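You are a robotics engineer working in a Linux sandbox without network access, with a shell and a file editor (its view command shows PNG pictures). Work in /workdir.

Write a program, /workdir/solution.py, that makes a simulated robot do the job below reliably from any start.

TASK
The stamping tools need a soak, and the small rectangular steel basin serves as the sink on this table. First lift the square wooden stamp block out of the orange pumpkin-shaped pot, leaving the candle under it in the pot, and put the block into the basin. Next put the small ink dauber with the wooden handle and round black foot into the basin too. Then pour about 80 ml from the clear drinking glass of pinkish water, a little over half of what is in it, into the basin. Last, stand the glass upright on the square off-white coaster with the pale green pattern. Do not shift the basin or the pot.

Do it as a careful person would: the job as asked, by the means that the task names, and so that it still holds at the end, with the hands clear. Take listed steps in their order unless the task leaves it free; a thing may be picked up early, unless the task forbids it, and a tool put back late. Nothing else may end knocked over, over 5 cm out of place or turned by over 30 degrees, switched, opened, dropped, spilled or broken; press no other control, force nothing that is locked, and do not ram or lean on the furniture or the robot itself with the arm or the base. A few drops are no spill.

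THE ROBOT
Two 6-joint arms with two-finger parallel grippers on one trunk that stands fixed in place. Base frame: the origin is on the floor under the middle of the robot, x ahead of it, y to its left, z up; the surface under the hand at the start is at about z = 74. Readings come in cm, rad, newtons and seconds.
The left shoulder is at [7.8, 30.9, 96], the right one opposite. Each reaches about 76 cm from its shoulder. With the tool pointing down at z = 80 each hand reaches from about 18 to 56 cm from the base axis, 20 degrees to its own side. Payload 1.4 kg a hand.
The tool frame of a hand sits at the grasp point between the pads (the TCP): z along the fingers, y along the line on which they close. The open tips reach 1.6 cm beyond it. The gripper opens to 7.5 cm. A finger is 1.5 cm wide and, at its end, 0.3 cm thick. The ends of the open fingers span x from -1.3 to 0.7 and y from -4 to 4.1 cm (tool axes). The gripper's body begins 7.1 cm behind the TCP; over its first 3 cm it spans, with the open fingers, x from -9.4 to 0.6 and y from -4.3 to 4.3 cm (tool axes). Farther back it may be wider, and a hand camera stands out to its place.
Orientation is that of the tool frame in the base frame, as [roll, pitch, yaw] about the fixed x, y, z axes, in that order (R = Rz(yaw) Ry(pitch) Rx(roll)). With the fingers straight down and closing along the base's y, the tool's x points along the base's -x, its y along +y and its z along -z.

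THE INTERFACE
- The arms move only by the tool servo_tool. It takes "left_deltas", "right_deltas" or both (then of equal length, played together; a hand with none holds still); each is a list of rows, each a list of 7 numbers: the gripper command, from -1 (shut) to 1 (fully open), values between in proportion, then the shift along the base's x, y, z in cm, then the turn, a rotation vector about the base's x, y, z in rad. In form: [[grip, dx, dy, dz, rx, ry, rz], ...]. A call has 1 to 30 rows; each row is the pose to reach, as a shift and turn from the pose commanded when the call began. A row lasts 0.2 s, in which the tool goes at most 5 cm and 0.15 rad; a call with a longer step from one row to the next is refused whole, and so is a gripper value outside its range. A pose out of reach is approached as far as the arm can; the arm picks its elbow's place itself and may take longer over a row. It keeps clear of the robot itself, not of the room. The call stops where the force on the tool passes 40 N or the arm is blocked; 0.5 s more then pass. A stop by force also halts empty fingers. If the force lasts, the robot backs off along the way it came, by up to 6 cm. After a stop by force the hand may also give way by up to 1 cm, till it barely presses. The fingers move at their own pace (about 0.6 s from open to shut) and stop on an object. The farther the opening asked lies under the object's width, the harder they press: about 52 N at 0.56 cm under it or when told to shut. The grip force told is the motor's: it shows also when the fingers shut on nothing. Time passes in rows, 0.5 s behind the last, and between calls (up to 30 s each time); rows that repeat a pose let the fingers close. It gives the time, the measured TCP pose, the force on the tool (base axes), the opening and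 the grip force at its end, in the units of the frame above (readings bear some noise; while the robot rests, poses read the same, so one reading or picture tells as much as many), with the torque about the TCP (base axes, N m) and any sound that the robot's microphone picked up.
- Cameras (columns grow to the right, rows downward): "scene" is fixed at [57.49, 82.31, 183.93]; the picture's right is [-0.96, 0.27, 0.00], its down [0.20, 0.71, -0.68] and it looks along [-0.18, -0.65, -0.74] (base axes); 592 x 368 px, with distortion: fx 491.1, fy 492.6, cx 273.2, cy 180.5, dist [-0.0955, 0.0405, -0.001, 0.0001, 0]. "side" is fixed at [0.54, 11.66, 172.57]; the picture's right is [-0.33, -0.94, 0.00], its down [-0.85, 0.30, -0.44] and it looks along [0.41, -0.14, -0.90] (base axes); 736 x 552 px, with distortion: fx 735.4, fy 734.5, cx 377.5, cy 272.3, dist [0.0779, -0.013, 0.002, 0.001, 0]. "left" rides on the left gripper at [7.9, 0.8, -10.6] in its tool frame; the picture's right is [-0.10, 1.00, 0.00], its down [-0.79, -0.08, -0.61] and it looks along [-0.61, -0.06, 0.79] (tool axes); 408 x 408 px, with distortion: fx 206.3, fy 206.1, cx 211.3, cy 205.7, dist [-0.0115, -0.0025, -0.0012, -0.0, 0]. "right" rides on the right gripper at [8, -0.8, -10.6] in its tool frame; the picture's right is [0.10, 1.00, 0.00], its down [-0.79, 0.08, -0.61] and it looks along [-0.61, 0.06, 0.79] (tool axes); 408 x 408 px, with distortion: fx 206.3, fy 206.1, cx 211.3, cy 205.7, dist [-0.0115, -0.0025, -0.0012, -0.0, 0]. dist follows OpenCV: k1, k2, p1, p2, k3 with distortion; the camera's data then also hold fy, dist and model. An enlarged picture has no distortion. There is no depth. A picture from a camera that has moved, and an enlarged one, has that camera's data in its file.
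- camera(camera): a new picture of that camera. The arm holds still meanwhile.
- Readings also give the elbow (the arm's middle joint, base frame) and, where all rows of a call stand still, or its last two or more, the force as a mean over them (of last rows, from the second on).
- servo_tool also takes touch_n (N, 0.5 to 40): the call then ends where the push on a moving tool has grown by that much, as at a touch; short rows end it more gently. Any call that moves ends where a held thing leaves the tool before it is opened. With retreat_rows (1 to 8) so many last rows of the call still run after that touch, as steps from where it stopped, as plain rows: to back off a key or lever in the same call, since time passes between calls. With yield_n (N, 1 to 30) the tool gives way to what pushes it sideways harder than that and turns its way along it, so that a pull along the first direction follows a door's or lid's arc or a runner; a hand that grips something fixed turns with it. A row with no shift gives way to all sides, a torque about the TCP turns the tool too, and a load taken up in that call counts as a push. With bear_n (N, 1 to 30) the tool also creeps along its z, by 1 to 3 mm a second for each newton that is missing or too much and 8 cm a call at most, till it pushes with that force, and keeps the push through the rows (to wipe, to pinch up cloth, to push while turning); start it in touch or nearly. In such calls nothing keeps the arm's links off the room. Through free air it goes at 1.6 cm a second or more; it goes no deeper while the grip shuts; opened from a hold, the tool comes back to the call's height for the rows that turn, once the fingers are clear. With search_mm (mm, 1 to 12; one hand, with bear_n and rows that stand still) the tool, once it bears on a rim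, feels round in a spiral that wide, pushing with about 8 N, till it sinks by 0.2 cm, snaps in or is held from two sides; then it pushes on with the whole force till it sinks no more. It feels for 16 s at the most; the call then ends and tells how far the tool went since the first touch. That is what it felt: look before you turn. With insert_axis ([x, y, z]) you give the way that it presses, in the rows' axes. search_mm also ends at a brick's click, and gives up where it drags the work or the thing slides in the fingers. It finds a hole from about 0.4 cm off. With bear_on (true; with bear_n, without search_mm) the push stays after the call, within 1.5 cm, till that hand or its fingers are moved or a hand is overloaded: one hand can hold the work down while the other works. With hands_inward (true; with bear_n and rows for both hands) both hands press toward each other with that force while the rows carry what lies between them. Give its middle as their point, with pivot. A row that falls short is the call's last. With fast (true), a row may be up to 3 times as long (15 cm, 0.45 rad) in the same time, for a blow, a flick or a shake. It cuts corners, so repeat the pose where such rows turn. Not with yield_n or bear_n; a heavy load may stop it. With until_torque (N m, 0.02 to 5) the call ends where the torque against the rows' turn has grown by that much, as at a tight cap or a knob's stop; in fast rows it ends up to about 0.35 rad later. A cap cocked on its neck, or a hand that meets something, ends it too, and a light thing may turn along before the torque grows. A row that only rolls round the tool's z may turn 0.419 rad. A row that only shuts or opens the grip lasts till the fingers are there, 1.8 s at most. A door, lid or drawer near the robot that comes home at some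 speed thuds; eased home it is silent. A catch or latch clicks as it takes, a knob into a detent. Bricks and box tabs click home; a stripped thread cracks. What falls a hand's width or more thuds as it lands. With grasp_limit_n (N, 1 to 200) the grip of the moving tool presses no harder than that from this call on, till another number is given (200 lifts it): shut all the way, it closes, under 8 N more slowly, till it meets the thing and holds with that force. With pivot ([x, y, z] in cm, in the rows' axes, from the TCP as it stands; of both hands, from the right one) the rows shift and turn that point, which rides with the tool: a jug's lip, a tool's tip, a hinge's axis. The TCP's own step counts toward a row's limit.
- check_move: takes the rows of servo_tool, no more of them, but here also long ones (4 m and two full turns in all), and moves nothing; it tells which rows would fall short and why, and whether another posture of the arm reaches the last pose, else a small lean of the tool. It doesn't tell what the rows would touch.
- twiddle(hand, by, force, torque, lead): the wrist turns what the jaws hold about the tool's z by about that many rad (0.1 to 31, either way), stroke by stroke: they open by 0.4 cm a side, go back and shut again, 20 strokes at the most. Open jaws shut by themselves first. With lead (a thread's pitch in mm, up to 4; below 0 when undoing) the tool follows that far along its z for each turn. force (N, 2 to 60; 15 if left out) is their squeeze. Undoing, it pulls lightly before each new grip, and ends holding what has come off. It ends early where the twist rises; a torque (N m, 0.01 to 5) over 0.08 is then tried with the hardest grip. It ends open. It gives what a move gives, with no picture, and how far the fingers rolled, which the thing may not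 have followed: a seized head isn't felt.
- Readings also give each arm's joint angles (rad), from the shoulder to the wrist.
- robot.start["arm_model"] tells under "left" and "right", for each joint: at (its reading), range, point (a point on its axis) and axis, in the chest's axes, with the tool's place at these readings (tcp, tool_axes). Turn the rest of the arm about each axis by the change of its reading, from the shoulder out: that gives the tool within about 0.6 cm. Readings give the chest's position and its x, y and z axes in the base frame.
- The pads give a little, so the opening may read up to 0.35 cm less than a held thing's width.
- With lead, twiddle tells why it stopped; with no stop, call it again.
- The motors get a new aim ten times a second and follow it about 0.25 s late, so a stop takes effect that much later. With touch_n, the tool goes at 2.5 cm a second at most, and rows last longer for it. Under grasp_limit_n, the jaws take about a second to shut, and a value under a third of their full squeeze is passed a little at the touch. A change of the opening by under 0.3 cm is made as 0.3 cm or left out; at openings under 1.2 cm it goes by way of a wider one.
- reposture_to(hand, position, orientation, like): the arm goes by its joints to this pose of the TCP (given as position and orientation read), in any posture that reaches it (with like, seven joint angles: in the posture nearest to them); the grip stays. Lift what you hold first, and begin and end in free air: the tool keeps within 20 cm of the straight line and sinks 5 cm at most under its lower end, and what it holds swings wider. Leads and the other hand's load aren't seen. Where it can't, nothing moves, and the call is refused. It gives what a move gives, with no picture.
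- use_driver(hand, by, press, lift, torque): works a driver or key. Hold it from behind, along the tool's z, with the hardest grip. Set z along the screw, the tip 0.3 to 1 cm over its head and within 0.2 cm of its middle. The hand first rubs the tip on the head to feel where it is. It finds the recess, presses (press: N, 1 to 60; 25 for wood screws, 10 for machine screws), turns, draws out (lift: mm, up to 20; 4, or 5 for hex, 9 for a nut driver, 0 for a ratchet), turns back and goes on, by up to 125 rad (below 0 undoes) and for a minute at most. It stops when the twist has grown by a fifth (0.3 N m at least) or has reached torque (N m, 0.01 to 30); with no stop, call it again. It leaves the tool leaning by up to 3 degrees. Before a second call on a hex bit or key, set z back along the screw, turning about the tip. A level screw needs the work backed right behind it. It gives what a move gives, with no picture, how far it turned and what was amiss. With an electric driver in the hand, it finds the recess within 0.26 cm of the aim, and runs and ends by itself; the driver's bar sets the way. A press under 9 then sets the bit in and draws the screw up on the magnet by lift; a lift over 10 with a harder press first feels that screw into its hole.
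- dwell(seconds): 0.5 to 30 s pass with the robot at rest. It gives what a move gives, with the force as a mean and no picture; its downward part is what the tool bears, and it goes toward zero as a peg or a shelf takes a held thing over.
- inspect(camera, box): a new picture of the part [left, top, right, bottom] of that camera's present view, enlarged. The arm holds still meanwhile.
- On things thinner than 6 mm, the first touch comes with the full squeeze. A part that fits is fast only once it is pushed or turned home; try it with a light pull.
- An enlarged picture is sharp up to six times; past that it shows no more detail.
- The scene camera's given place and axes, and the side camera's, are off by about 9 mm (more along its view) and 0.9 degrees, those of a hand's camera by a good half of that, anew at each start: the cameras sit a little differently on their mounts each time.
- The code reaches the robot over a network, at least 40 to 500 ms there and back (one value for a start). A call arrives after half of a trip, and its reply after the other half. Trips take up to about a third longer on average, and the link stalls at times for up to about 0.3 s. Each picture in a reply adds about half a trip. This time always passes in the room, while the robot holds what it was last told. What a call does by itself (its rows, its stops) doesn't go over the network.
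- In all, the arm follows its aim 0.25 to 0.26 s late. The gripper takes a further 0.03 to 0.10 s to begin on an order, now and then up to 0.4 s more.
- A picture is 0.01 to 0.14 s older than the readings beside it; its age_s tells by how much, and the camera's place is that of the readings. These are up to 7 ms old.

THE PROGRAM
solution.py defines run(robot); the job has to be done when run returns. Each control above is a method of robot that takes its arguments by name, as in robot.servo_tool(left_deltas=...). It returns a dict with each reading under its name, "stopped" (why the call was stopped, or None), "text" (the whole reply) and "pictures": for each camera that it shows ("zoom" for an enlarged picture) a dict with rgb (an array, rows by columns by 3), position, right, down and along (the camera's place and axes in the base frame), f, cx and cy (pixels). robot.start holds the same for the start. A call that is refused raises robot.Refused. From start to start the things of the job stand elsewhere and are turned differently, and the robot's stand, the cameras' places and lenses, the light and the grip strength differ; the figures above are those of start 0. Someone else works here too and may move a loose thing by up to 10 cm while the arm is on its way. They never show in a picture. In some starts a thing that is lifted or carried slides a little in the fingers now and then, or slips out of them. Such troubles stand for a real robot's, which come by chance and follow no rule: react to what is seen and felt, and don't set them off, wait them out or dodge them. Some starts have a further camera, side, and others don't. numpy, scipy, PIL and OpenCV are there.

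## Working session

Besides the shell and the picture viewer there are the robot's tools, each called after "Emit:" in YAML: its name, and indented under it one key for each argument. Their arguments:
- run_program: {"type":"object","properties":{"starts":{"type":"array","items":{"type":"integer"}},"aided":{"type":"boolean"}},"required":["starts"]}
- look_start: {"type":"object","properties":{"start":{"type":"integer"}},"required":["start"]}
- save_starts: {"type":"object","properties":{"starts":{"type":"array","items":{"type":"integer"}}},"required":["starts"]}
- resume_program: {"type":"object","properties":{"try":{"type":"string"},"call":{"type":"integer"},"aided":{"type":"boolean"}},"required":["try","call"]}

Start 0 reads:
clock: 0.0
left_position: [28.48, 43.11, 100.87]
left_orientation: [3.131, 0.0, -3.138]
left_ft_force: [0.2, 0.8, 0.4]
left_ft_torque: [0.05, 0.05, -0.01]
left_width: 7.49
left_grasp_force: 0.0
left_joint angles: [-0.449, 0.103, 0.0, 1.602, 1.433, 1.58, -0.447]
left_elbow: [10.31, 32.11, 122.32]
right_position: [27.59, -18.73, 101.14]
right_orientation: [3.135, 0.002, 3.14]
right_ft_force: [-0.6, -0.7, -0.1]
right_ft_torque: [0.01, -0.02, 0.04]
right_width: 7.49
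right_grasp_force: 0.0
right_joint angles: [0.405, 0.044, 0.0, 1.656, 1.436, 1.564, 0.407]
right_elbow: [8.91, -28.71, 122.38]
chest position: [0.01, -0.0, 96.0]
chest axes: [[1.0, 0.0, 0.0], [0.0, 1.0, 0.0], [0.0, 0.0, 1.0]]
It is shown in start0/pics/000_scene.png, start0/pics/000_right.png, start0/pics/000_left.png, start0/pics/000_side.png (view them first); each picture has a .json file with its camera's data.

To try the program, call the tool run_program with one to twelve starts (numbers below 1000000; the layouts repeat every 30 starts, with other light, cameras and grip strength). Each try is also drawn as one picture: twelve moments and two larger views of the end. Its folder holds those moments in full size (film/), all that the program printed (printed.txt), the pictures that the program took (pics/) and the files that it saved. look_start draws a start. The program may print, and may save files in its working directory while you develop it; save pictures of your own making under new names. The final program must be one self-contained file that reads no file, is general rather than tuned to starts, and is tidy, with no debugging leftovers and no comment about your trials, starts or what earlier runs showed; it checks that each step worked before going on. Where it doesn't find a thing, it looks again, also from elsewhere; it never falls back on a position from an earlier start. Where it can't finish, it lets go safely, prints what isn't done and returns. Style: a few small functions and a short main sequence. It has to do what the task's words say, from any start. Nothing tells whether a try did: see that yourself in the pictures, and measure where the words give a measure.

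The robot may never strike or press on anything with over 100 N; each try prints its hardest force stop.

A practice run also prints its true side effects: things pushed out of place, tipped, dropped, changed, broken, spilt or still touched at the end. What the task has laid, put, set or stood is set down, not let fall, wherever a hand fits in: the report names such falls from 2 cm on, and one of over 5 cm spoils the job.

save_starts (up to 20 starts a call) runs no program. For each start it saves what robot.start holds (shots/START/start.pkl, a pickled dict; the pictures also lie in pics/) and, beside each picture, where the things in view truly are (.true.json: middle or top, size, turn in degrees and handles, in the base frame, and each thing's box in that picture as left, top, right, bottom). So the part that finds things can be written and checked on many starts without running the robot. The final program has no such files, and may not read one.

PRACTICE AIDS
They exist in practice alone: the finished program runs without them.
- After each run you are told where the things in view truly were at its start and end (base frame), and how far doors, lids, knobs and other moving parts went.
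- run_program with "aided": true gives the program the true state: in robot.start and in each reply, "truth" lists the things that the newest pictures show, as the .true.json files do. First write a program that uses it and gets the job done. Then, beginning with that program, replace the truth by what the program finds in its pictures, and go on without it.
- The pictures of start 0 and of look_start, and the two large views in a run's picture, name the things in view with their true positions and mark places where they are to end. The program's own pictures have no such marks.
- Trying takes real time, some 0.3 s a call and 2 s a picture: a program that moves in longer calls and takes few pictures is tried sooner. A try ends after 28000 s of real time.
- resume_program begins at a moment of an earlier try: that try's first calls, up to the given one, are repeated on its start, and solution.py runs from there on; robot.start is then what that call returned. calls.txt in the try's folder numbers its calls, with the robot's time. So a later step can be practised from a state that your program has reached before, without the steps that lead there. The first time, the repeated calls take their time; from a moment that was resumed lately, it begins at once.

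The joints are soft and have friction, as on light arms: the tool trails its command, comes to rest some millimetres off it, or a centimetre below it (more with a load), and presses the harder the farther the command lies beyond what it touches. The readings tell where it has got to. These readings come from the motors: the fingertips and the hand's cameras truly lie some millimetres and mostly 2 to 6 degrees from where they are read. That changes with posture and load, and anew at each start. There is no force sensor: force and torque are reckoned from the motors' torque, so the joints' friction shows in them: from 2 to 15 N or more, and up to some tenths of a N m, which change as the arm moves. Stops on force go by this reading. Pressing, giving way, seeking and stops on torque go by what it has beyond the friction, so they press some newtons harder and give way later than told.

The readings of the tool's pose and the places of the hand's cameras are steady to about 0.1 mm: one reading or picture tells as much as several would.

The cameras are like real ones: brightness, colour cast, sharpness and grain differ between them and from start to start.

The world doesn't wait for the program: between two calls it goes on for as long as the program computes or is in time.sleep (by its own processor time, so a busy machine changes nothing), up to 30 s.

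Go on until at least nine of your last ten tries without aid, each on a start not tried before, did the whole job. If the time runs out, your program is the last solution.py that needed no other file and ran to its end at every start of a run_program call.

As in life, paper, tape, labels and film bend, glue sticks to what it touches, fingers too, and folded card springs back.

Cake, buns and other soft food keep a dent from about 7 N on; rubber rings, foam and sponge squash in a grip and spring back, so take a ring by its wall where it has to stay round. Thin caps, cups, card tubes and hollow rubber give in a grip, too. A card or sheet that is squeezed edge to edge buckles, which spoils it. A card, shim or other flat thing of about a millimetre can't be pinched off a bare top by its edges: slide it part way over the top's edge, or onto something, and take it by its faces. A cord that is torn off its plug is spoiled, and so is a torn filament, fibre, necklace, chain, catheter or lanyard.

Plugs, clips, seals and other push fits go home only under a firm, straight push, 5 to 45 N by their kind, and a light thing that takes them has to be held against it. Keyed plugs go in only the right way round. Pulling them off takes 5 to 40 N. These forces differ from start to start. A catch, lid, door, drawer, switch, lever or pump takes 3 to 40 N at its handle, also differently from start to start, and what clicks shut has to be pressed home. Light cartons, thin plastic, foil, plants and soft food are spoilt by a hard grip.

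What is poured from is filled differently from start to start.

```bash
cd /workdir; ls -laR . | head -50; cat start0/pics/*.json; nproc; free -g; python3 -c "import cv2, scipy, numpy; print(cv2.__version__, scipy.__version__, numpy.__version__)"
```

```text
.:
total 16
drwxr-xr-x  4 agent agent 4096 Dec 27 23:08 .
drwxr-xr-x 22 root  root  4096 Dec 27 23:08 ..
drwxr-xr-x  2 agent agent 4096 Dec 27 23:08 pics
drwxr-xr-x  3 agent agent 4096 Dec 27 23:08 start0

./pics:
total 8
drwxr-xr-x 2 agent agent 4096 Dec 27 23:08 .
drwxr-xr-x 4 agent agent 4096 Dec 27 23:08 ..

./start0:
total 12
drwxr-xr-x 3 agent agent 4096 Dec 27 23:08 .
drwxr-xr-x 4 agent agent 4096 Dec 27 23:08 ..
drwxr-xr-x 2 agent agent 4096 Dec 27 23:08 pics

./start0/pics:
total 1436
drwxr-xr-x 2 agent agent   4096 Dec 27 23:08 .
drwxr-xr-x 3 agent agent   4096 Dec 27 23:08 ..
-rw-r--r-- 1 agent agent    273 Jan  1  1970 000_left.json
-rw-r--r-- 1 agent agent 198647 Jan  1  1970 000_left.png
-rw-r--r-- 1 agent agent    275 Jan  1  1970 000_right.json
-rw-r--r-- 1 agent agent 235747 Jan  1  1970 000_right.png
-rw-r--r-- 1 agent agent    272 Jan  1  1970 000_scene.json
-rw-r--r-- 1 agent agent 363406 Jan  1  1970 000_scene.png
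-rw-r--r-- 1 agent agent    268 Jan  1  1970 000_side.json
-rw-r--r-- 1 agent agent 641284 Jan  1  1970 000_side.png
{"position": [20.51, 43.73, 111.48], "right": [0.0944, 0.9955, 0.0098], "down": [0.7873, -0.0806, 0.6112], "along": [0.6092, -0.05, -0.7914], "f": 206.3, "cx": 211.3, "cy": 205.7, "fy": 206.1, "dist": [-0.0115, -0.0025, -0.0012, -0.0, 0], "model": "radial", "age_s": 0.085}{"position": [19.62, -19.54, 111.69], "right": [-0.0957, 0.9954, 0.0076], "down": [0.7861, 0.0708, 0.6141], "along": [0.6107, 0.0647, -0.7892], "f": 206.3, "cx": 211.3, "cy": 205.7, "fy": 206.1, "dist": [-0.0115, -0.0025, -0.0012, -0.0, 0], "model": "radial", "age_s": 0.077}{"position": [57.49, 82.31, 183.93], "right": [-0.9624, 0.2717, 0.0], "down": [0.2001, 0.7088, -0.6764], "along": [-0.1838, -0.651, -0.7365], "f": 491.1, "cx": 273.2, "cy": 180.5, "fy": 492.6, "dist": [-0.0955, 0.0405, -0.001, 0.0001, 0], "model": "radial", "age_s": 0.09}{"position": [0.54, 11.66, 172.57], "right": [-0.331, -0.9436, 0.0], "down": [-0.8496, 0.298, -0.4351], "along": [0.4105, -0.144, -0.9004], "f": 735.4, "cx": 377.5, "cy": 272.3, "fy": 734.5, "dist": [0.0779, -0.013, 0.002, 0.001, 0], "model": "radial", "age_s": 0.085}2
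               total        used        free      shared  buff/cache   available
Mem:               3           0           3           0           0           3
Swap:              0           0           0
4.12.0 1.16.1 2.3.5
```

View /workdir/start0/pics/000_scene.png

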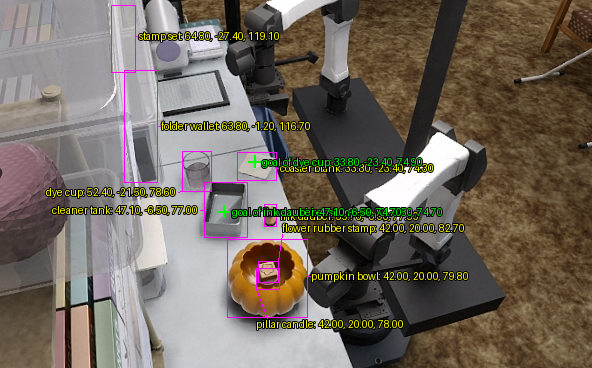

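View /workdir/start0/pics/000_side.png

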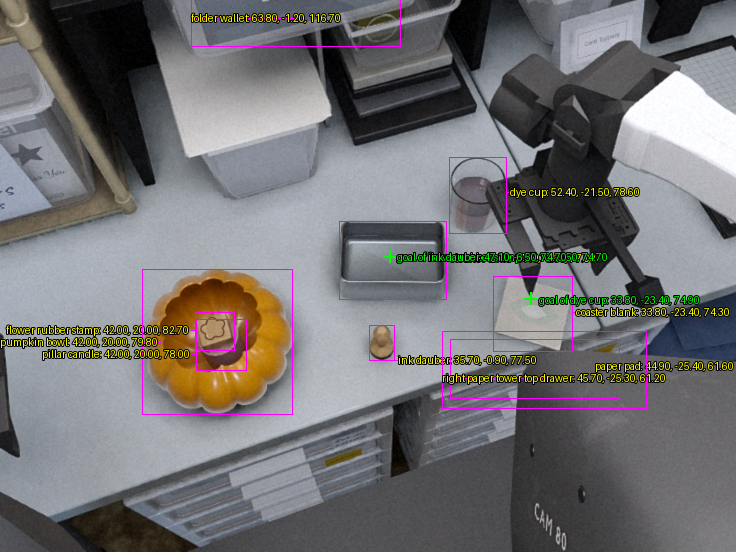

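View /workdir/start0/pics/000_left.png

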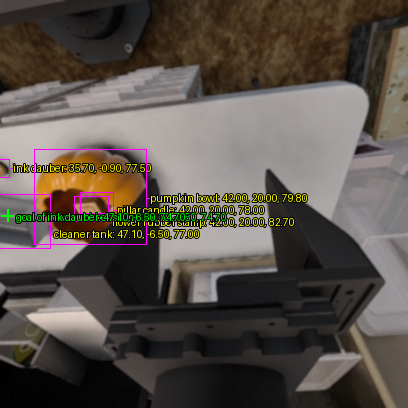

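View /workdir/start0/pics/000_right.png

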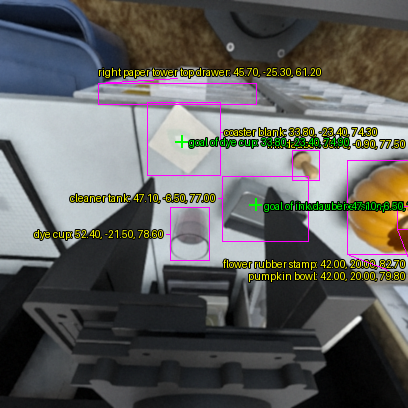

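Emit:
save_starts:
  starts: [0,1,2,3,4,5,6,7,8,9,10,11,12,13,14,15,16,17,18,19]

```text
shots/0: start.pkl, pics/000_scene.true.json, pics/000_right.true.json, pics/000_left.true.json, pics/000_side.true.json
shots/1: start.pkl, pics/000_scene.true.json, pics/000_right.true.json, pics/000_left.true.json, pics/000_side.true.json
shots/2: start.pkl, pics/000_scene.true.json, pics/000_right.true.json, pics/000_left.true.json, pics/000_side.true.json
shots/3: start.pkl, pics/000_scene.true.json, pics/000_right.true.json, pics/000_left.true.json, pics/000_side.true.json
shots/4: start.pkl, pics/000_scene.true.json, pics/000_right.true.json, pics/000_left.true.json, pics/000_side.true.json
shots/5: start.pkl, pics/000_scene.true.json, pics/000_right.true.json, pics/000_left.true.json, pics/000_side.true.json
shots/6: start.pkl, pics/000_scene.true.json, pics/000_right.true.json, pics/000_left.true.json, pics/000_side.true.json
shots/7: start.pkl, pics/000_scene.true.json, pics/000_right.true.json, pics/000_left.true.json, pics/000_side.true.json
shots/8: start.pkl, pics/000_scene.true.json, pics/000_right.true.json, pics/000_left.true.json, pics/000_side.true.json
shots/9: start.pkl, pics/000_scene.true.json, pics/000_right.true.json, pics/000_left.true.json, pics/000_side.true.json
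shots/10: start.pkl, pics/000_scene.true.json, pics/000_right.true.json, pics/000_left.true.json, pics/000_side.true.json
shots/11: start.pkl, pics/000_scene.true.json, pics/000_right.true.json, pics/000_left.true.json, pics/000_side.true.json
shots/12: start.pkl, pics/000_scene.true.json, pics/000_right.true.json, pics/000_left.true.json, pics/000_side.true.json
shots/13: start.pkl, pics/000_scene.true.json, pics/000_right.true.json, pics/000_left.true.json, pics/000_side.true.json
shots/14: start.pkl, pics/000_scene.true.json, pics/000_right.true.json, pics/000_left.true.json, pics/000_side.true.json
shots/15: start.pkl, pics/000_scene.true.json, pics/000_right.true.json, pics/000_left.true.json, pics/000_side.true.json
shots/16: start.pkl, pics/000_scene.true.json, pics/000_right.true.json, pics/000_left.true.json, pics/000_side.true.json
shots/17: start.pkl, pics/000_scene.true.json, pics/000_right.true.json, pics/000_left.true.json, pics/000_side.true.json
shots/18: start.pkl, pics/000_scene.true.json, pics/000_right.true.json, pics/000_left.true.json, pics/000_side.true.json
shots/19: start.pkl, pics/000_scene.true.json, pics/000_right.true.json, pics/000_left.true.json, pics/000_side.true.json
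```

```bash
cd /workdir; ls shots/0 shots/0/pics; cat shots/0/pics/000_side.true.json; echo; python3 -c "
import pickle
d=pickle.load(open('shots/0/start.pkl','rb'))
for k,v in d.items():
    if k=='pictures':
        for c,p in v.items(): print(c,{a:(b if a!='rgb' else b.shape) for a,b in p.items()})
    else: print(k,':',v)
"
```

```text
shots/0:
pics
start.pkl

shots/0/pics:
000_left.json
000_left.png
000_left.true.json
000_right.json
000_right.png
000_right.true.json
000_scene.json
000_scene.png
000_scene.true.json
000_side.json
000_side.png
000_side.true.json
{"time_s": 0.0, "things": [{"name": "flower rubber stamp", "centre": [42.0, 20.0, 82.7], "size": [4.0, 4.0, 2.4], "yaw": 0.0, "tilt": 0, "foot_top_z": [81.5, 83.9], "box": [195, 312, 234, 350]}, {"name": "cleaner tank", "centre": [47.1, -6.5, 77.0], "size": [15.0, 10.0, 6.0], "yaw": -110.0, "tilt": 0, "foot_top_z": [74.0, 80.0], "box": [339, 221, 446, 299]}, {"name": "ink dauber", "centre": [35.7, -0.9, 77.5], "size": [3.4, 3.4, 7.0], "yaw": 146.0, "tilt": 0, "foot_top_z": [74.0, 81.0], "box": [369, 325, 394, 360]}, {"name": "dye cup", "centre": [52.4, -21.5, 78.6], "size": [8.0, 7.8, 9.2], "yaw": -3.0, "tilt": 0, "foot_top_z": [74.0, 83.2], "box": [449, 157, 506, 233]}, {"name": "coaster blank", "centre": [33.8, -23.4, 74.3], "size": [9.5, 9.5, 0.6], "yaw": 143.0, "tilt": 0, "foot_top_z": [74.0, 74.6], "box": [493, 276, 572, 351]}, {"name": "pumpkin bowl", "centre": [42.0, 20.0, 79.8], "size": [18.4, 17.5, 11.6], "yaw": 0.0, "tilt": 0, "foot_top_z": [74.0, 85.6], "box": [142, 269, 292, 414]}, {"name": "pillar candle", "centre": [42.0, 20.0, 78.0], "size": [5.6, 5.6, 7.0], "yaw": 0.0, "tilt": 0, "foot_top_z": [74.5, 81.5], "box": [196, 319, 246, 370]}, {"name": "stamp set", "centre": [64.8, -27.4, 119.1], "size":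 [12.5, 2.4, 16.8], "yaw": -90.0, "tilt": 0, "foot_top_z": [110.7, 127.5]}, {"name": "folder wallet", "centre": [63.8, -1.2, 116.7], "size": [22.5, 3.0, 12.0], "yaw": -90.0, "tilt": 0, "foot_top_z": [110.7, 122.7], "box": [191, -9, 400, 46]}, {"name": "paper pad", "centre": [44.9, -25.4, 61.6], "size": [30.5, 30.5, 3.0], "yaw": -90.0, "tilt": 0, "foot_top_z": [60.1, 63.1], "box": [450, 339, 619, 398]}, {"name": "right paper tower top drawer", "centre": [45.7, -25.3, 61.2], "handles": [[26.4, -25.3, 64.8]], "moves": "slides", "axis": [-1.0, 0.0, 0.0], "now": 0.0, "shut_open": [0.0, 27.0], "box": [442, 331, 646, 408]}]}
stopped : None
text : clock: 0.0
left_position: [28.48, 43.11, 100.87]
left_orientation: [3.131, 0.0, -3.138]
left_ft_force: [0.2, 0.8, 0.4]
left_ft_torque: [0.05, 0.05, -0.01]
left_width: 7.49
left_grasp_force: 0.0
left_joint angles: [-0.449, 0.103, 0.0, 1.602, 1.433, 1.58, -0.447]
left_elbow: [10.31, 32.11, 122.32]
right_position: [27.59, -18.73, 101.14]
right_orientation: [3.135, 0.002, 3.14]
right_ft_force: [-0.6, -0.7, -0.1]
right_ft_torque: [0.01, -0.02, 0.04]
right_width: 7.49
right_grasp_force: 0.0
right_joint angles: [0.405, 0.044, 0.0, 1.656, 1.436, 1.564, 0.407]
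right_elbow: [8.91, -28.71, 122.38]
chest position: [0.01, -0.0, 96.0]
chest axes: [[1.0, 0.0, 0.0], [0.0, 1.0, 0.0], [0.0, 0.0, 1.0]]
clock : 0.0
left_position : [28.48, 43.11, 100.87]
left_orientation : [3.131, 0.0, -3.138]
left_ft_force : [0.2, 0.8, 0.4]
left_ft_torque : [0.05, 0.05, -0.01]
left_width : 7.49
left_grasp_force : 0.0
left_joint angles : [-0.449, 0.103, 0.0, 1.602, 1.433, 1.58, -0.447]
left_elbow : [10.31, 32.11, 122.32]
right_position : [27.59, -18.73, 101.14]
right_orientation : [3.135, 0.002, 3.14]
right_ft_force : [-0.6, -0.7, -0.1]
right_ft_torque : [0.01, -0.02, 0.04]
right_width : 7.49
right_grasp_force : 0.0
right_joint angles : [0.405, 0.044, 0.0, 1.656, 1.436, 1.564, 0.407]
right_elbow : [8.91, -28.71, 122.38]
chest position : [0.01, -0.0, 96.0]
chest axes : [[1.0, 0.0, 0.0], [0.0, 1.0, 0.0], [0.0, 0.0, 1.0]]
scene {'position': array([ 57.49,  82.31, 183.93]), 'right': array([-0.9624,  0.2717,  0.    ]), 'down': array([ 0.2001,  0.7088, -0.6764]), 'along': array([-0.1838, -0.651 , -0.7365]), 'f': 491.1, 'cx': 273.2, 'cy': 180.5, 'fy': 492.6, 'dist': array([-0.0955,  0.0405, -0.001 ,  0.0001,  0.    ]), 'model': 'radial', 'age_s': 0.09, 'rgb': (368, 592, 3)}
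right {'position': array([ 19.62, -19.54, 111.69]), 'right': array([-0.0957,  0.9954,  0.0076]), 'down': array([0.7861, 0.0708, 0.6141]), 'along': array([ 0.6107,  0.0647, -0.7892]), 'f': 206.3, 'cx': 211.3, 'cy': 205.7, 'fy': 206.1, 'dist': array([-0.0115, -0.0025, -0.0012, -0.    ,  0.    ]), 'model': 'radial', 'age_s': 0.077, 'rgb': (408, 408, 3)}
left {'position': array([ 20.51,  43.73, 111.48]), 'right': array([0.0944, 0.9955, 0.0098]), 'down': array([ 0.7873, -0.0806,  0.6112]), 'along': array([ 0.6092, -0.05  , -0.7914]), 'f': 206.3, 'cx': 211.3, 'cy': 205.7, 'fy': 206.1, 'dist': array([-0.0115, -0.0025, -0.0012, -0.    ,  0.    ]), 'model': 'radial', 'age_s': 0.085, 'rgb': (408, 408, 3)}
side {'position': array([  0.54,  11.66, 172.57]), 'right': array([-0.331 , -0.9436,  0.    ]), 'down': array([-0.8496,  0.298 , -0.4351]), 'along': array([ 0.4105, -0.144 , -0.9004]), 'f': 735.4, 'cx': 377.5, 'cy': 272.3, 'fy': 734.5, 'dist': array([ 0.0779, -0.013 ,  0.002 ,  0.001 ,  0.    ]), 'model': 'radial', 'age_s': 0.085, 'rgb': (552, 736, 3)}
arm_model : {'left': {'at': [-0.44907, 0.10367, 0.0, 1.60186, 1.43222, 1.5797, -0.44593], 'range': [[-2.58309, 3.01942], [-1.53589, 2.05949], [0.0, 0.0], [0.03491, 3.05433], [-1.53589, 1.53589], [0.03491, 3.10669], [-2.05949, 2.05949]], 'point': [[6.0, 30.0, -4.09], [7.8, 30.87, 0.0], [7.8, 30.87, 0.0], [10.26, 32.05, 26.26], [32.86, 42.94, 28.91], [36.44, 44.67, 21.53], [32.88, 42.99, 17.98]], 'axis': [[0.0, 0.0, -1.0], [-0.4341, 0.9009, 0.0], [0.0, 0.0, 0.0], [-0.4341, 0.9009, 0.0], [-0.4341, 0.9009, 0.0], [0.9008, 0.4341, 0.004], [0.0003, -0.0097, 1.0]], 'slides': [False, False, False, False, False, False, False], 'tcp': [28.48, 43.1, 4.89], 'tool_axes': [[-1.0, -0.0031, 0.0003], [-0.0031, 0.9999, 0.0097], [-0.0003, 0.0097, -1.0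]]}, 'right': {'at': [0.40474, 0.04451, 0.0, 1.65544, 1.4371, 1.56434, 0.40649], 'range': [[-2.58309, 3.01942], [-1.53589, 2.05949], [0.0, 0.0], [0.03491, 3.05433], [-1.53589, 1.53589], [0.03491, 3.10669], [-2.05949, 2.05949]], 'point': [[6.0, -30.0, -4.09], [7.84, -29.21, 0.0], [7.84, -29.21, 0.0], [8.92, -28.75, 26.37], [31.96, -18.88, 29.17], [35.62, -17.31, 21.79], [32.0, -18.84, 18.24]], 'axis': [[0.0, 0.0, 1.0], [-0.3938, 0.9192, 0.0], [0.0, 0.0, 0.0], [-0.3938, 0.9192, 0.0], [-0.3938, 0.9192, 0.0], [-0.9192, -0.3938, -0.0045], [0.0016, 0.0078, -1.0]], 'slides': [False, False, False, False, False, False, False], 'tcp': [27.62, -18.73, 5.13], 'tool_axes': [[-1.0, 0.0016, -0.0016], [0.0016, 1.0, 0.0078], [0.0016, 0.0078, -1.0]]}}
```

Emit:
save_starts:
  starts: [20,21,22,23,24,25,26,27,28,29,30,31,32,33,34,35,36,37,38,39]

```text
shots/20: start.pkl, pics/000_scene.true.json, pics/000_right.true.json, pics/000_left.true.json, pics/000_side.true.json
shots/21: start.pkl, pics/000_scene.true.json, pics/000_right.true.json, pics/000_left.true.json, pics/000_side.true.json
shots/22: start.pkl, pics/000_scene.true.json, pics/000_right.true.json, pics/000_left.true.json, pics/000_side.true.json
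shots/23: start.pkl, pics/000_scene.true.json, pics/000_right.true.json, pics/000_left.true.json, pics/000_side.true.json
shots/24: start.pkl, pics/000_scene.true.json, pics/000_right.true.json, pics/000_left.true.json, pics/000_side.true.json
shots/25: start.pkl, pics/000_scene.true.json, pics/000_right.true.json, pics/000_left.true.json, pics/000_side.true.json
shots/26: start.pkl, pics/000_scene.true.json, pics/000_right.true.json, pics/000_left.true.json, pics/000_side.true.json
shots/27: start.pkl, pics/000_scene.true.json, pics/000_right.true.json, pics/000_left.true.json, pics/000_side.true.json
shots/28: start.pkl, pics/000_scene.true.json, pics/000_right.true.json, pics/000_left.true.json, pics/000_side.true.json
shots/29: start.pkl, pics/000_scene.true.json, pics/000_right.true.json, pics/000_left.true.json, pics/000_side.true.json
shots/30: start.pkl, pics/000_scene.true.json, pics/000_right.true.json, pics/000_left.true.json, pics/000_side.true.json
shots/31: start.pkl, pics/000_scene.true.json, pics/000_right.true.json, pics/000_left.true.json, pics/000_side.true.json
shots/32: start.pkl, pics/000_scene.true.json, pics/000_right.true.json, pics/000_left.true.json, pics/000_side.true.json
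shots/33: start.pkl, pics/000_scene.true.json, pics/000_right.true.json, pics/000_left.true.json, pics/000_side.true.json
shots/34: start.pkl, pics/000_scene.true.json, pics/000_right.true.json, pics/000_left.true.json, pics/000_side.true.json
shots/35: start.pkl, pics/000_scene.true.json, pics/000_right.true.json, pics/000_left.true.json, pics/000_side.true.json
shots/36: start.pkl, pics/000_scene.true.json, pics/000_right.true.json, pics/000_left.true.json, pics/000_side.true.json
shots/37: start.pkl, pics/000_scene.true.json, pics/000_right.true.json, pics/000_left.true.json, pics/000_side.true.json
shots/38: start.pkl, pics/000_scene.true.json, pics/000_right.true.json, pics/000_left.true.json, pics/000_side.true.json
shots/39: start.pkl, pics/000_scene.true.json, pics/000_right.true.json, pics/000_left.true.json, pics/000_side.true.json
```

```bash
cd /workdir; cat > tab.py <<'E'
import pickle,json,glob,os,sys
for s in sorted(int(x) for x in os.listdir('shots')):
    d=pickle.load(open(f'shots/{s}/start.pkl','rb'))
    T={}
    for f in glob.glob(f'shots/{s}/pics/*.true.json'):
        for t in json.load(open(f))['things']: T[t['name']]=t
    print(s,list(d['pictures']),'L',d['left_position'],'R',d['right_position'],'chest',d['chest position'], 'scene',d['pictures']['scene']['position'], d['pictures']['scene']['rgb'].shape)
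    for n in ['flower rubber stamp','pumpkin bowl','pillar candle','cleaner tank','ink dauber','dye cup','coaster blank']:
        t=T.get(n)
        print('    ',n,t and (t['centre'],t['size'],t['yaw'],t['foot_top_z']))
E
python3 tab.py | head -170
```

```text
0 ['scene', 'right', 'left', 'side'] L [28.48, 43.11, 100.87] R [27.59, -18.73, 101.14] chest [0.01, -0.0, 96.0] scene [ 57.49  82.31 183.93] (368, 592, 3)
     flower rubber stamp ([42.0, 20.0, 82.7], [4.0, 4.0, 2.4], 0.0, [81.5, 83.9])
     pumpkin bowl ([42.0, 20.0, 79.8], [18.4, 17.5, 11.6], 0.0, [74.0, 85.6])
     pillar candle ([42.0, 20.0, 78.0], [5.6, 5.6, 7.0], 0.0, [74.5, 81.5])
     cleaner tank ([47.1, -6.5, 77.0], [15.0, 10.0, 6.0], -110.0, [74.0, 80.0])
     ink dauber ([35.7, -0.9, 77.5], [3.4, 3.4, 7.0], 146.0, [74.0, 81.0])
     dye cup ([52.4, -21.5, 78.6], [8.0, 7.8, 9.2], -3.0, [74.0, 83.2])
     coaster blank ([33.8, -23.4, 74.3], [9.5, 9.5, 0.6], 143.0, [74.0, 74.6])
1 ['scene', 'right', 'left', 'side'] L [28.25, 43.47, 100.95] R [27.73, -18.58, 101.14] chest [0.0, 0.02, 96.0] scene [ 55.65 -60.36 140.59] (368, 592, 3)
     flower rubber stamp ([42.0, 20.0, 82.7], [4.0, 4.0, 2.4], 0.0, [81.5, 83.9])
     pumpkin bowl ([42.0, 20.0, 79.8], [18.4, 17.5, 11.6], 0.0, [74.0, 85.6])
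     pillar candle ([42.0, 20.0, 78.0], [5.6, 5.6, 7.0], 0.0, [74.5, 81.5])
     cleaner tank ([50.0, 0.0, 77.0], [15.0, 10.0, 6.0], 0.0, [74.0, 80.0])
     ink dauber ([49.0, -8.6, 77.5], [3.4, 3.4, 7.0], -46.0, [74.0, 81.0])
     dye cup ([50.6, -25.8, 78.6], [8.0, 7.8, 9.2], -131.0, [74.0, 83.2])
     coaster blank ([38.7, -23.2, 74.3], [9.5, 9.5, 0.6], -86.0, [74.0, 74.6])
2 ['scene', 'right', 'left', 'side'] L [26.42, 6.48, 101.21] R [30.33, -14.75, 101.47] chest [-0.01, 0.0, 95.99] scene [ 43.49  68.67 134.54] (368, 592, 3)
     flower rubber stamp ([47.0, 25.0, 82.7], [4.0, 4.0, 2.4], 0.0, [81.5, 83.9])
     pumpkin bowl ([47.0, 25.0, 79.8], [18.4, 17.5, 11.6], 0.0, [74.0, 85.6])
     pillar candle ([47.0, 25.0, 78.0], [5.6, 5.6, 7.0], 0.0, [74.5, 81.5])
     cleaner tank ([59.5, 1.0, 77.0], [15.0, 10.0, 6.0], -98.0, [74.0, 80.0])
     ink dauber ([41.3, -4.4, 77.5], [3.4, 3.4, 7.0], 53.0, [74.0, 81.0])
     dye cup ([67.5, -23.8, 78.6], [8.0, 7.8, 9.2], 46.0, [74.0, 83.2])
     coaster blank ([49.1, -19.7, 74.3], [9.5, 9.5, 0.6], -7.0, [74.0, 74.6])
3 ['scene', 'right', 'left', 'side'] L [27.07, 2.1, 101.23] R [31.45, -23.71, 103.2] chest [-0.01, -0.0, 96.0] scene [ 37.18  62.28 131.38] (368, 592, 3)
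     flower rubber stamp ([42.0, 15.0, 82.7], [4.0, 4.0, 2.4], 0.0, [81.5, 83.9])
     pumpkin bowl ([42.0, 15.0, 79.8], [18.4, 17.5, 11.6], 0.0, [74.0, 85.6])
     pillar candle ([42.0, 15.0, 78.0], [5.6, 5.6, 7.0], 0.0, [74.5, 81.5])
     cleaner tank ([47.6, -7.7, 77.0], [15.0, 10.0, 6.0], -110.0, [74.0, 80.0])
     ink dauber ([32.5, -14.4, 77.5], [3.4, 3.4, 7.0], 1.0, [74.0, 81.0])
     dye cup ([56.3, -28.5, 78.6], [8.0, 7.8, 9.2], -158.0, [74.0, 83.2])
     coaster blank ([32.2, -28.3, 74.3], [9.5, 9.5, 0.6], -89.0, [74.0, 74.6])
4 ['scene', 'right', 'left', 'side'] L [26.59, 5.65, 101.22] R [29.9, -15.45, 101.45] chest [0.02, 0.01, 96.0] scene [ 48.01 -66.4  147.32] (368, 592, 3)
     flower rubber stamp ([42.0, 20.0, 82.7], [4.0, 4.0, 2.4], 0.0, [81.5, 83.9])
     pumpkin bowl ([42.0, 20.0, 79.8], [18.4, 17.5, 11.6], 0.0, [74.0, 85.6])
     pillar candle ([42.0, 20.0, 78.0], [5.6, 5.6, 7.0], 0.0, [74.5, 81.5])
     cleaner tank ([55.8, 1.3, 77.0], [15.0, 10.0, 6.0], -108.0, [74.0, 80.0])
     ink dauber ([39.0, -3.4, 77.5], [3.4, 3.4, 7.0], -79.0, [74.0, 81.0])
     dye cup ([61.0, -19.4, 78.6], [8.0, 7.8, 9.2], -28.0, [74.0, 83.2])
     coaster blank ([39.8, -27.2, 74.3], [9.5, 9.5, 0.6], -135.0, [74.0, 74.6])
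5 ['scene', 'right', 'left', 'side'] L [29.36, 41.68, 100.94] R [33.12, -27.5, 101.25] chest [-0.0, 0.0, 96.0] scene [ 52.02  71.4  141.58] (368, 592, 3)
     flower rubber stamp ([42.0, 15.0, 82.7], [4.0, 4.0, 2.4], 0.0, [81.5, 83.9])
     pumpkin bowl ([42.0, 15.0, 79.8], [18.4, 17.5, 11.6], 0.0, [74.0, 85.6])
     pillar candle ([42.0, 15.0, 78.0], [5.6, 5.6, 7.0], 0.0, [74.5, 81.5])
     cleaner tank ([50.0, -5.7, 77.0], [15.0, 10.0, 6.0], 10.0, [74.0, 80.0])
     ink dauber ([44.9, -15.6, 77.5], [3.4, 3.4, 7.0], -95.0, [74.0, 81.0])
     dye cup ([50.4, -30.1, 78.6], [8.0, 7.8, 9.2], 155.0, [74.0, 83.2])
     coaster blank ([33.9, -16.7, 74.3], [9.5, 9.5, 0.6], 90.0, [74.0, 74.6])
6 ['scene', 'right', 'left', 'side'] L [29.22, 41.82, 101.05] R [31.24, -24.03, 101.14] chest [-0.01, 0.01, 95.99] scene [ 55.7  -48.51 158.5 ] (368, 592, 3)
     flower rubber stamp ([42.0, 15.0, 82.7], [4.0, 4.0, 2.4], 0.0, [81.5, 83.9])
     pumpkin bowl ([42.0, 15.0, 79.8], [18.4, 17.5, 11.6], 0.0, [74.0, 85.6])
     pillar candle ([42.0, 15.0, 78.0], [5.6, 5.6, 7.0], 0.0, [74.5, 81.5])
     cleaner tank ([56.4, -9.2, 77.0], [15.0, 10.0, 6.0], -65.0, [74.0, 80.0])
     ink dauber ([39.5, -8.3, 77.5], [3.4, 3.4, 7.0], -178.0, [74.0, 81.0])
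     dye cup ([55.2, -29.1, 78.6], [8.0, 7.8, 9.2], 31.0, [74.0, 83.2])
     coaster blank ([37.2, -20.2, 74.3], [9.5, 9.5, 0.6], 125.0, [74.0, 74.6])
7 ['scene', 'right', 'left', 'side'] L [29.52, 40.8, 100.88] R [33.42, -27.37, 101.16] chest [-0.01, 0.01, 96.0] scene [ 46.9   79.46 187.25] (368, 592, 3)
     flower rubber stamp ([42.0, 15.0, 82.7], [4.0, 4.0, 2.4], 0.0, [81.5, 83.9])
     pumpkin bowl ([42.0, 15.0, 79.8], [18.4, 17.5, 11.6], 0.0, [74.0, 85.6])
     pillar candle ([42.0, 15.0, 78.0], [5.6, 5.6, 7.0], 0.0, [74.5, 81.5])
     cleaner tank ([52.7, -6.7, 77.0], [15.0, 10.0, 6.0], 105.0, [74.0, 80.0])
     ink dauber ([41.3, -14.6, 77.5], [3.4, 3.4, 7.0], 165.0, [74.0, 81.0])
     dye cup ([59.7, -35.2, 78.6], [8.0, 7.8, 9.2], 14.0, [74.0, 83.2])
     coaster blank ([40.1, -25.5, 74.3], [9.5, 9.5, 0.6], -64.0, [74.0, 74.6])
8 ['scene', 'right', 'left', 'side'] L [30.1, 39.76, 100.81] R [30.11, -25.39, 101.14] chest [-0.01, 0.01, 96.01] scene [ -13.7  -121.    194.14] (368, 592, 3)
     flower rubber stamp ([42.0, 15.0, 82.7], [4.0, 4.0, 2.4], 0.0, [81.5, 83.9])
     pumpkin bowl ([42.0, 15.0, 79.8], [18.4, 17.5, 11.6], 0.0, [74.0, 85.6])
     pillar candle ([42.0, 15.0, 78.0], [5.6, 5.6, 7.0], 0.0, [74.5, 81.5])
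     cleaner tank ([58.0, -8.7, 77.0], [15.0, 10.0, 6.0], -87.0, [74.0, 80.0])
     ink dauber ([46.6, -13.7, 77.5], [3.4, 3.4, 7.0], 129.0, [74.0, 81.0])
     dye cup ([51.5, -35.8, 78.6], [8.0, 7.8, 9.2], 58.0, [74.0, 83.2])
     coaster blank ([34.9, -37.4, 74.3], [9.5, 9.5, 0.6], 90.0, [74.0, 74.6])
9 ['scene', 'right', 'left', 'side'] L [26.91, 4.97, 101.18] R [28.85, -16.65, 101.13] chest [0.0, -0.01, 96.0] scene [ 40.15  63.28 133.96] (368, 592, 3)
     flower rubber stamp ([42.0, 20.0, 82.7], [4.0, 4.0, 2.4], 0.0, [81.5, 83.9])
     pumpkin bowl ([42.0, 20.0, 79.8], [18.4, 17.5, 11.6], 0.0, [74.0, 85.6])
     pillar candle ([42.0, 20.0, 78.0], [5.6, 5.6, 7.0], 0.0, [74.5, 81.5])
     cleaner tank ([53.1, -5.0, 77.0], [15.0, 10.0, 6.0], 68.0, [74.0, 80.0])
     ink dauber ([32.3, -11.7, 77.5], [3.4, 3.4, 7.0], -14.0, [74.0, 81.0])
     dye cup ([56.0, -21.5, 78.6], [8.0, 7.8, 9.2], -61.0, [74.0, 83.2])
     coaster blank ([37.1, -29.7, 74.3], [9.5, 9.5, 0.6], 161.0, [74.0, 74.6])
10 ['scene', 'right', 'left', 'side'] L [26.48, 5.98, 101.22] R [28.72, -16.88, 101.04] chest [-0.0, 0.01, 96.01] scene [ 42.56  59.15 142.15] (368, 592, 3)
     flower rubber stamp ([42.0, 20.0, 82.7], [4.0, 4.0, 2.4], 0.0, [81.5, 83.9])
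     pumpkin bowl ([42.0, 20.0, 79.8], [18.4, 17.5, 11.6], 0.0, [74.0, 85.6])
     pillar candle ([42.0, 20.0, 78.0], [5.6, 5.6, 7.0], 0.0, [74.5, 81.5])
     cleaner tank ([45.5, -4.9, 77.0], [15.0, 10.0, 6.0], -155.0, [74.0, 80.0])
     ink dauber ([38.3, 7.0, 77.5], [3.4, 3.4, 7.0], 75.0, [74.0, 81.0])
     dye cup ([56.2, -31.7, 78.6], [8.0, 7.8, 9.2], 53.0, [74.0, 83.2])
     coaster blank ([39.8, -30.0, 74.3], [9.5, 9.5, 0.6], -49.0, [74.0, 74.6])
11 ['scene', 'right', 'left', 'side'] L [26.72, 45.3, 100.88] R [25.28, -10.44, 101.09] chest [-0.01, 0.01, 96.01] scene [ 40.05 -59.03 132.51] (368, 592, 3)
     flower rubber stamp ([42.0, 20.0, 82.7], [4.0, 4.0, 2.4], 0.0, [81.5, 83.9])
     pumpkin bowl ([42.0, 20.0, 79.8], [18.4, 17.5, 11.6], 0.0, [74.0, 85.6])
     pillar candle ([42.0, 20.0, 78.0], [5.6, 5.6, 7.0], 0.0, [74.5, 81.5])
     cleaner tank ([48.4, 1.4, 77.0], [15.0, 10.0, 6.0], 178.0, [74.0, 80.0])
     ink dauber ([35.2, -8.6, 77.5], [3.4, 3.4, 7.0], 108.0, [74.0, 81.0])
     dye cup ([61.7, -11.8, 78.6], [8.0, 7.8, 9.2], 104.0, [74.0, 83.2])
     coaster blank ([46.8, -13.2, 74.3], [9.5, 9.5, 0.6], -135.0, [74.0, 74.6])
12 ['scene', 'right', 'left', 'side'] L [25.9, 8.78, 101.19] R [25.37, -10.13, 101.17] chest [0.01, 0.01, 96.01] scene [ 24.42 -66.08 142.91] (368, 592, 3)
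     flower rubber stamp ([42.0, 25.0, 82.7], [4.0, 4.0, 2.4], 0.0, [81.5, 83.9])
     pumpkin bowl ([42.0, 25.0, 79.8], [18.4, 17.5, 11.6], 0.0, [74.0, 85.6])
     pillar candle ([42.0, 25.0, 78.0], [5.6, 5.6, 7.0], 0.0, [74.5, 81.5])
     cleaner tank ([47.5, 8.2, 77.0], [15.0, 10.0, 6.0], -175.0, [74.0, 80.0])
     ink dauber ([32.3, 1.3, 77.5], [3.4, 3.4, 7.0], -33.0, [74.0, 81.0])
     dye cup ([61.2, -25.1, 78.6], [8.0, 7.8, 9.2], -145.0, [74.0, 83.2])
     coaster blank ([37.9, -27.9, 74.3], [9.5, 9.5, 0.6], -167.0, [74.0, 74.6])
13 ['scene', 'right', 'left', 'side'] L [28.01, 43.76, 101.02] R [28.2, -17.69, 101.12] chest [-0.01, 0.0, 96.0] scene [ 40.64 -47.95 166.16] (368, 592, 3)
     flower rubber stamp ([47.0, 20.0, 82.7], [4.0, 4.0, 2.4], 0.0, [81.5, 83.9])
     pumpkin bowl ([47.0, 20.0, 79.8], [18.4, 17.5, 11.6], 0.0, [74.0, 85.6])
     pillar candle ([47.0, 20.0, 78.0], [5.6, 5.6, 7.0], 0.0, [74.5, 81.5])
     cleaner tank ([55.8, -4.8, 77.0], [15.0, 10.0, 6.0], 104.0, [74.0, 80.0])
     ink dauber ([45.4, 7.5, 77.5], [3.4, 3.4, 7.0], -93.0, [74.0, 81.0])
     dye cup ([63.9, -31.3, 78.6], [8.0, 7.8, 9.2], -62.0, [74.0, 83.2])
     coaster blank ([38.2, -22.5, 74.3], [9.5, 9.5, 0.6], 42.0, [74.0, 74.6])
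14 ['scene', 'right', 'left', 'side'] L [27.2, 44.89, 100.74] R [30.08, -14.35, 101.2] chest [0.0, -0.01, 96.0] scene [ 66.61  68.93 143.99] (368, 592, 3)
     flower rubber stamp ([42.0, 20.0, 82.7], [4.0, 4.0, 2.4], 0.0, [81.5, 83.9])
     pumpkin bowl ([42.0, 20.0, 79.8], [18.4, 17.5, 11.6], 0.0, [74.0, 85.6])
     pillar candle ([42.0, 20.0, 78.0], [5.6, 5.6, 7.0], 0.0, [74.5, 81.5])
     cleaner tank ([52.6, 1.2, 77.0], [15.0, 10.0, 6.0], -12.0, [74.0, 80.0])
     ink dauber ([38.9, -7.6, 77.5], [3.4, 3.4, 7.0], 150.0, [74.0, 81.0])
     dye cup ([54.5, -15.3, 78.6], [8.0, 7.8, 9.2], -71.0, [74.0, 83.2])
     coaster blank ([35.2, -17.2, 74.3], [9.5, 9.5, 0.6], -168.0, [74.0, 74.6])
15 ['scene', 'right', 'left', 'side'] L [26.51, 5.94, 101.23] R [29.0, -16.42, 101.13] chest [-0.01, -0.01, 96.02] scene [ 45.44  59.56 143.56] (368, 592, 3)
     flower rubber stamp ([42.0, 20.0, 82.7], [4.0, 4.0, 2.4], 0.0, [81.5, 83.9])
     pumpkin bowl ([42.0, 20.0, 79.8], [18.4, 17.5, 11.6], 0.0, [74.0, 85.6])
     pillar candle ([42.0, 20.0, 78.0], [5.6, 5.6, 7.0], 0.0, [74.5, 81.5])
     cleaner tank ([54.9, -0.9, 77.0], [15.0, 10.0, 6.0], 12.0, [74.0, 80.0])
     ink dauber ([40.6, 0.0, 77.5], [3.4, 3.4, 7.0], -155.0, [74.0, 81.0])
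     dye cup ([61.1, -23.2, 78.6], [8.0, 7.8, 9.2], -72.0, [74.0, 83.2])
     coaster blank ([45.7, -31.5, 74.3], [9.5, 9.5, 0.6], -128.0, [74.0, 74.6])
16 ['scene', 'right', 'left', 'side'] L [26.07, 8.34, 101.16] R [30.02, -15.26, 101.47] chest [-0.0, 0.0, 96.01] scene [ 56.55 -58.18 145.37] (368, 592, 3)
     flower rubber stamp ([42.0, 25.0, 82.7], [4.0, 4.0, 2.4], 0.0, [81.5, 83.9])
     pumpkin bowl ([42.0, 25.0, 79.8], [18.4, 17.5, 11.6], 0.0, [74.0, 85.6])
     pillar candle ([42.0, 25.0, 78.0], [5.6, 5.6, 7.0], 0.0, [74.5, 81.5])
     cleaner tank ([48.0, 8.6, 77.0], [15.0, 10.0, 6.0], 177.0, [74.0, 80.0])
     ink dauber ([41.6, -5.1, 77.5], [3.4, 3.4, 7.0], -53.0, [74.0, 81.0])
     dye cup ([56.7, -24.7, 78.6], [8.0, 7.8, 9.2], 9.0, [74.0, 83.2])
     coaster blank ([38.7, -22.9, 74.3], [9.5, 9.5, 0.6], -67.0, [74.0, 74.6])
17 ['scene', 'right', 'left', 'side'] L [29.91, 40.64, 100.8] R [30.13, -25.46, 101.15] chest [0.02, 0.01, 96.01] scene [ 52.63  88.25 179.19] (368, 592, 3)
     flower rubber stamp ([42.0, 15.0, 82.7], [4.0, 4.0, 2.4], 0.0, [81.5, 83.9])
     pumpkin bowl ([42.0, 15.0, 79.8], [18.4, 17.5, 11.6], 0.0, [74.0, 85.6])
     pillar candle ([42.0, 15.0, 78.0], [5.6, 5.6, 7.0], 0.0, [74.5, 81.5])
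     cleaner tank ([51.7, -10.3, 77.0], [15.0, 10.0, 6.0], -179.0, [74.0, 80.0])
     ink dauber ([38.9, -7.7, 77.5], [3.4, 3.4, 7.0], 87.0, [74.0, 81.0])
     dye cup ([49.9, -23.9, 78.6], [8.0, 7.8, 9.2], 138.0, [74.0, 83.2])
     coaster blank ([33.4, -34.4, 74.3], [9.5, 9.5, 0.6], -72.0, [74.0, 74.6])
18 ['scene', 'right', 'left', 'side'] L [26.9, 45.19, 100.9] R [30.49, -13.64, 101.16] chest [-0.01, 0.01, 96.0] scene [ 54.02 -56.68 153.07] (368, 592, 3)
     flower rubber stamp ([47.0, 20.0, 82.7], [4.0, 4.0, 2.4], 0.0, [81.5, 83.9])
     pumpkin bowl ([47.0, 20.0, 79.8], [18.4, 17.5, 11.6], 0.0, [74.0, 85.6])
     pillar candle ([47.0, 20.0, 78.0], [5.6, 5.6, 7.0], 0.0, [74.5, 81.5])
     cleaner tank ([55.0, 1.1, 77.0], [15.0, 10.0, 6.0], 158.0, [74.0, 80.0])
     ink dauber ([42.0, 4.8, 77.5], [3.4, 3.4, 7.0], 58.0, [74.0, 81.0])
     dye cup ([58.5, -13.3, 78.6], [8.0, 7.8, 9.2], 47.0, [74.0, 83.2])
     coaster blank ([39.9, -27.4, 74.3], [9.5, 9.5, 0.6], -77.0, [74.0, 74.6])
19 ['scene', 'right', 'left', 'side'] L [28.49, 43.06, 100.85] R [29.61, -15.28, 101.2] chest [0.01, 0.0, 96.01] scene [ 57.83  70.99 148.79] (368, 592, 3)
     flower rubber stamp ([47.0, 15.0, 82.7], [4.0, 4.0, 2.4], 0.0, [81.5, 83.9])
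     pumpkin bowl ([47.0, 15.0, 79.8], [18.4, 17.5, 11.6], 0.0, [74.0, 85.6])
     pillar candle ([47.0, 15.0, 78.0], [5.6, 5.6, 7.0], 0.0, [74.5, 81.5])
     cleaner tank ([62.7, -4.5, 77.0], [15.0, 10.0, 6.0], 88.0, [74.0, 80.0])
     ink dauber ([45.9, -0.8, 77.5], [3.4, 3.4, 7.0], 114.0, [74.0, 81.0])
     dye cup ([58.7, -19.8, 78.6], [8.0, 7.8, 9.2], 149.0, [74.0, 83.2])
     coaster blank ([42.1, -34.2, 74.3], [9.5, 9.5, 0.6], -70.0, [74.0, 74.6])
20 ['scene', 'right', 'left', 'side'] L [26.67, 45.42, 101.13] R [30.29, -13.83, 101.14] chest [0.0, -0.01, 96.0] scene [ 48.81  68.16 153.91] (368, 592, 3)
     flower rubber stamp ([42.0, 20.0, 82.7], [4.0, 4.0, 2.4], 0.0, [81.5, 83.9])
     pumpkin bowl ([42.0, 20.0, 79.8], [18.4, 17.5, 11.6], 0.0, [74.0, 85.6])
     pillar candle ([42.0, 20.0, 78.0], [5.6, 5.6, 7.0], 0.0, [74.5, 81.5])
     cleaner tank ([53.4, 1.6, 77.0], [15.0, 10.0, 6.0], 95.0, [74.0, 80.0])
     ink dauber ([33.1, -3.3, 77.5], [3.4, 3.4, 7.0], -51.0, [74.0, 81.0])
     dye cup ([57.5, -15.5, 78.6], [8.0, 7.8, 9.2], -113.0, [74.0, 83.2])
     coaster blank ([34.7, -12.9, 74.3], [9.5, 9.5, 0.6], -82.0, [74.0, 74.6])
21 ['scene', 'right', 'left', 'side'] L [27.02, 45.03, 100.92] R [29.19, -16.03, 101.13] chest [-0.0, -0.02, 96.0] scene [ 56.07 -57.33 142.46] (368, 592, 3)
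     flower rubber stamp ([42.0, 20.0, 82.7], [4.0, 4.0, 2.4], 0.0, [81.5, 83.9])Traceback (most recent call last):
  File "/workdir/tab.py", line 10, in <module>
    print('    ',n,t and (t['centre'],t['size'],t['yaw'],t['foot_top_z']))
    ~~~~~^^^^^^^^^^^^^^^^^^^^^^^^^^^^^^^^^^^^^^^^^^^^^^^^^^^^^^^^^^^^^^^^^
BrokenPipeError: [Errno 32] Broken pipe
```

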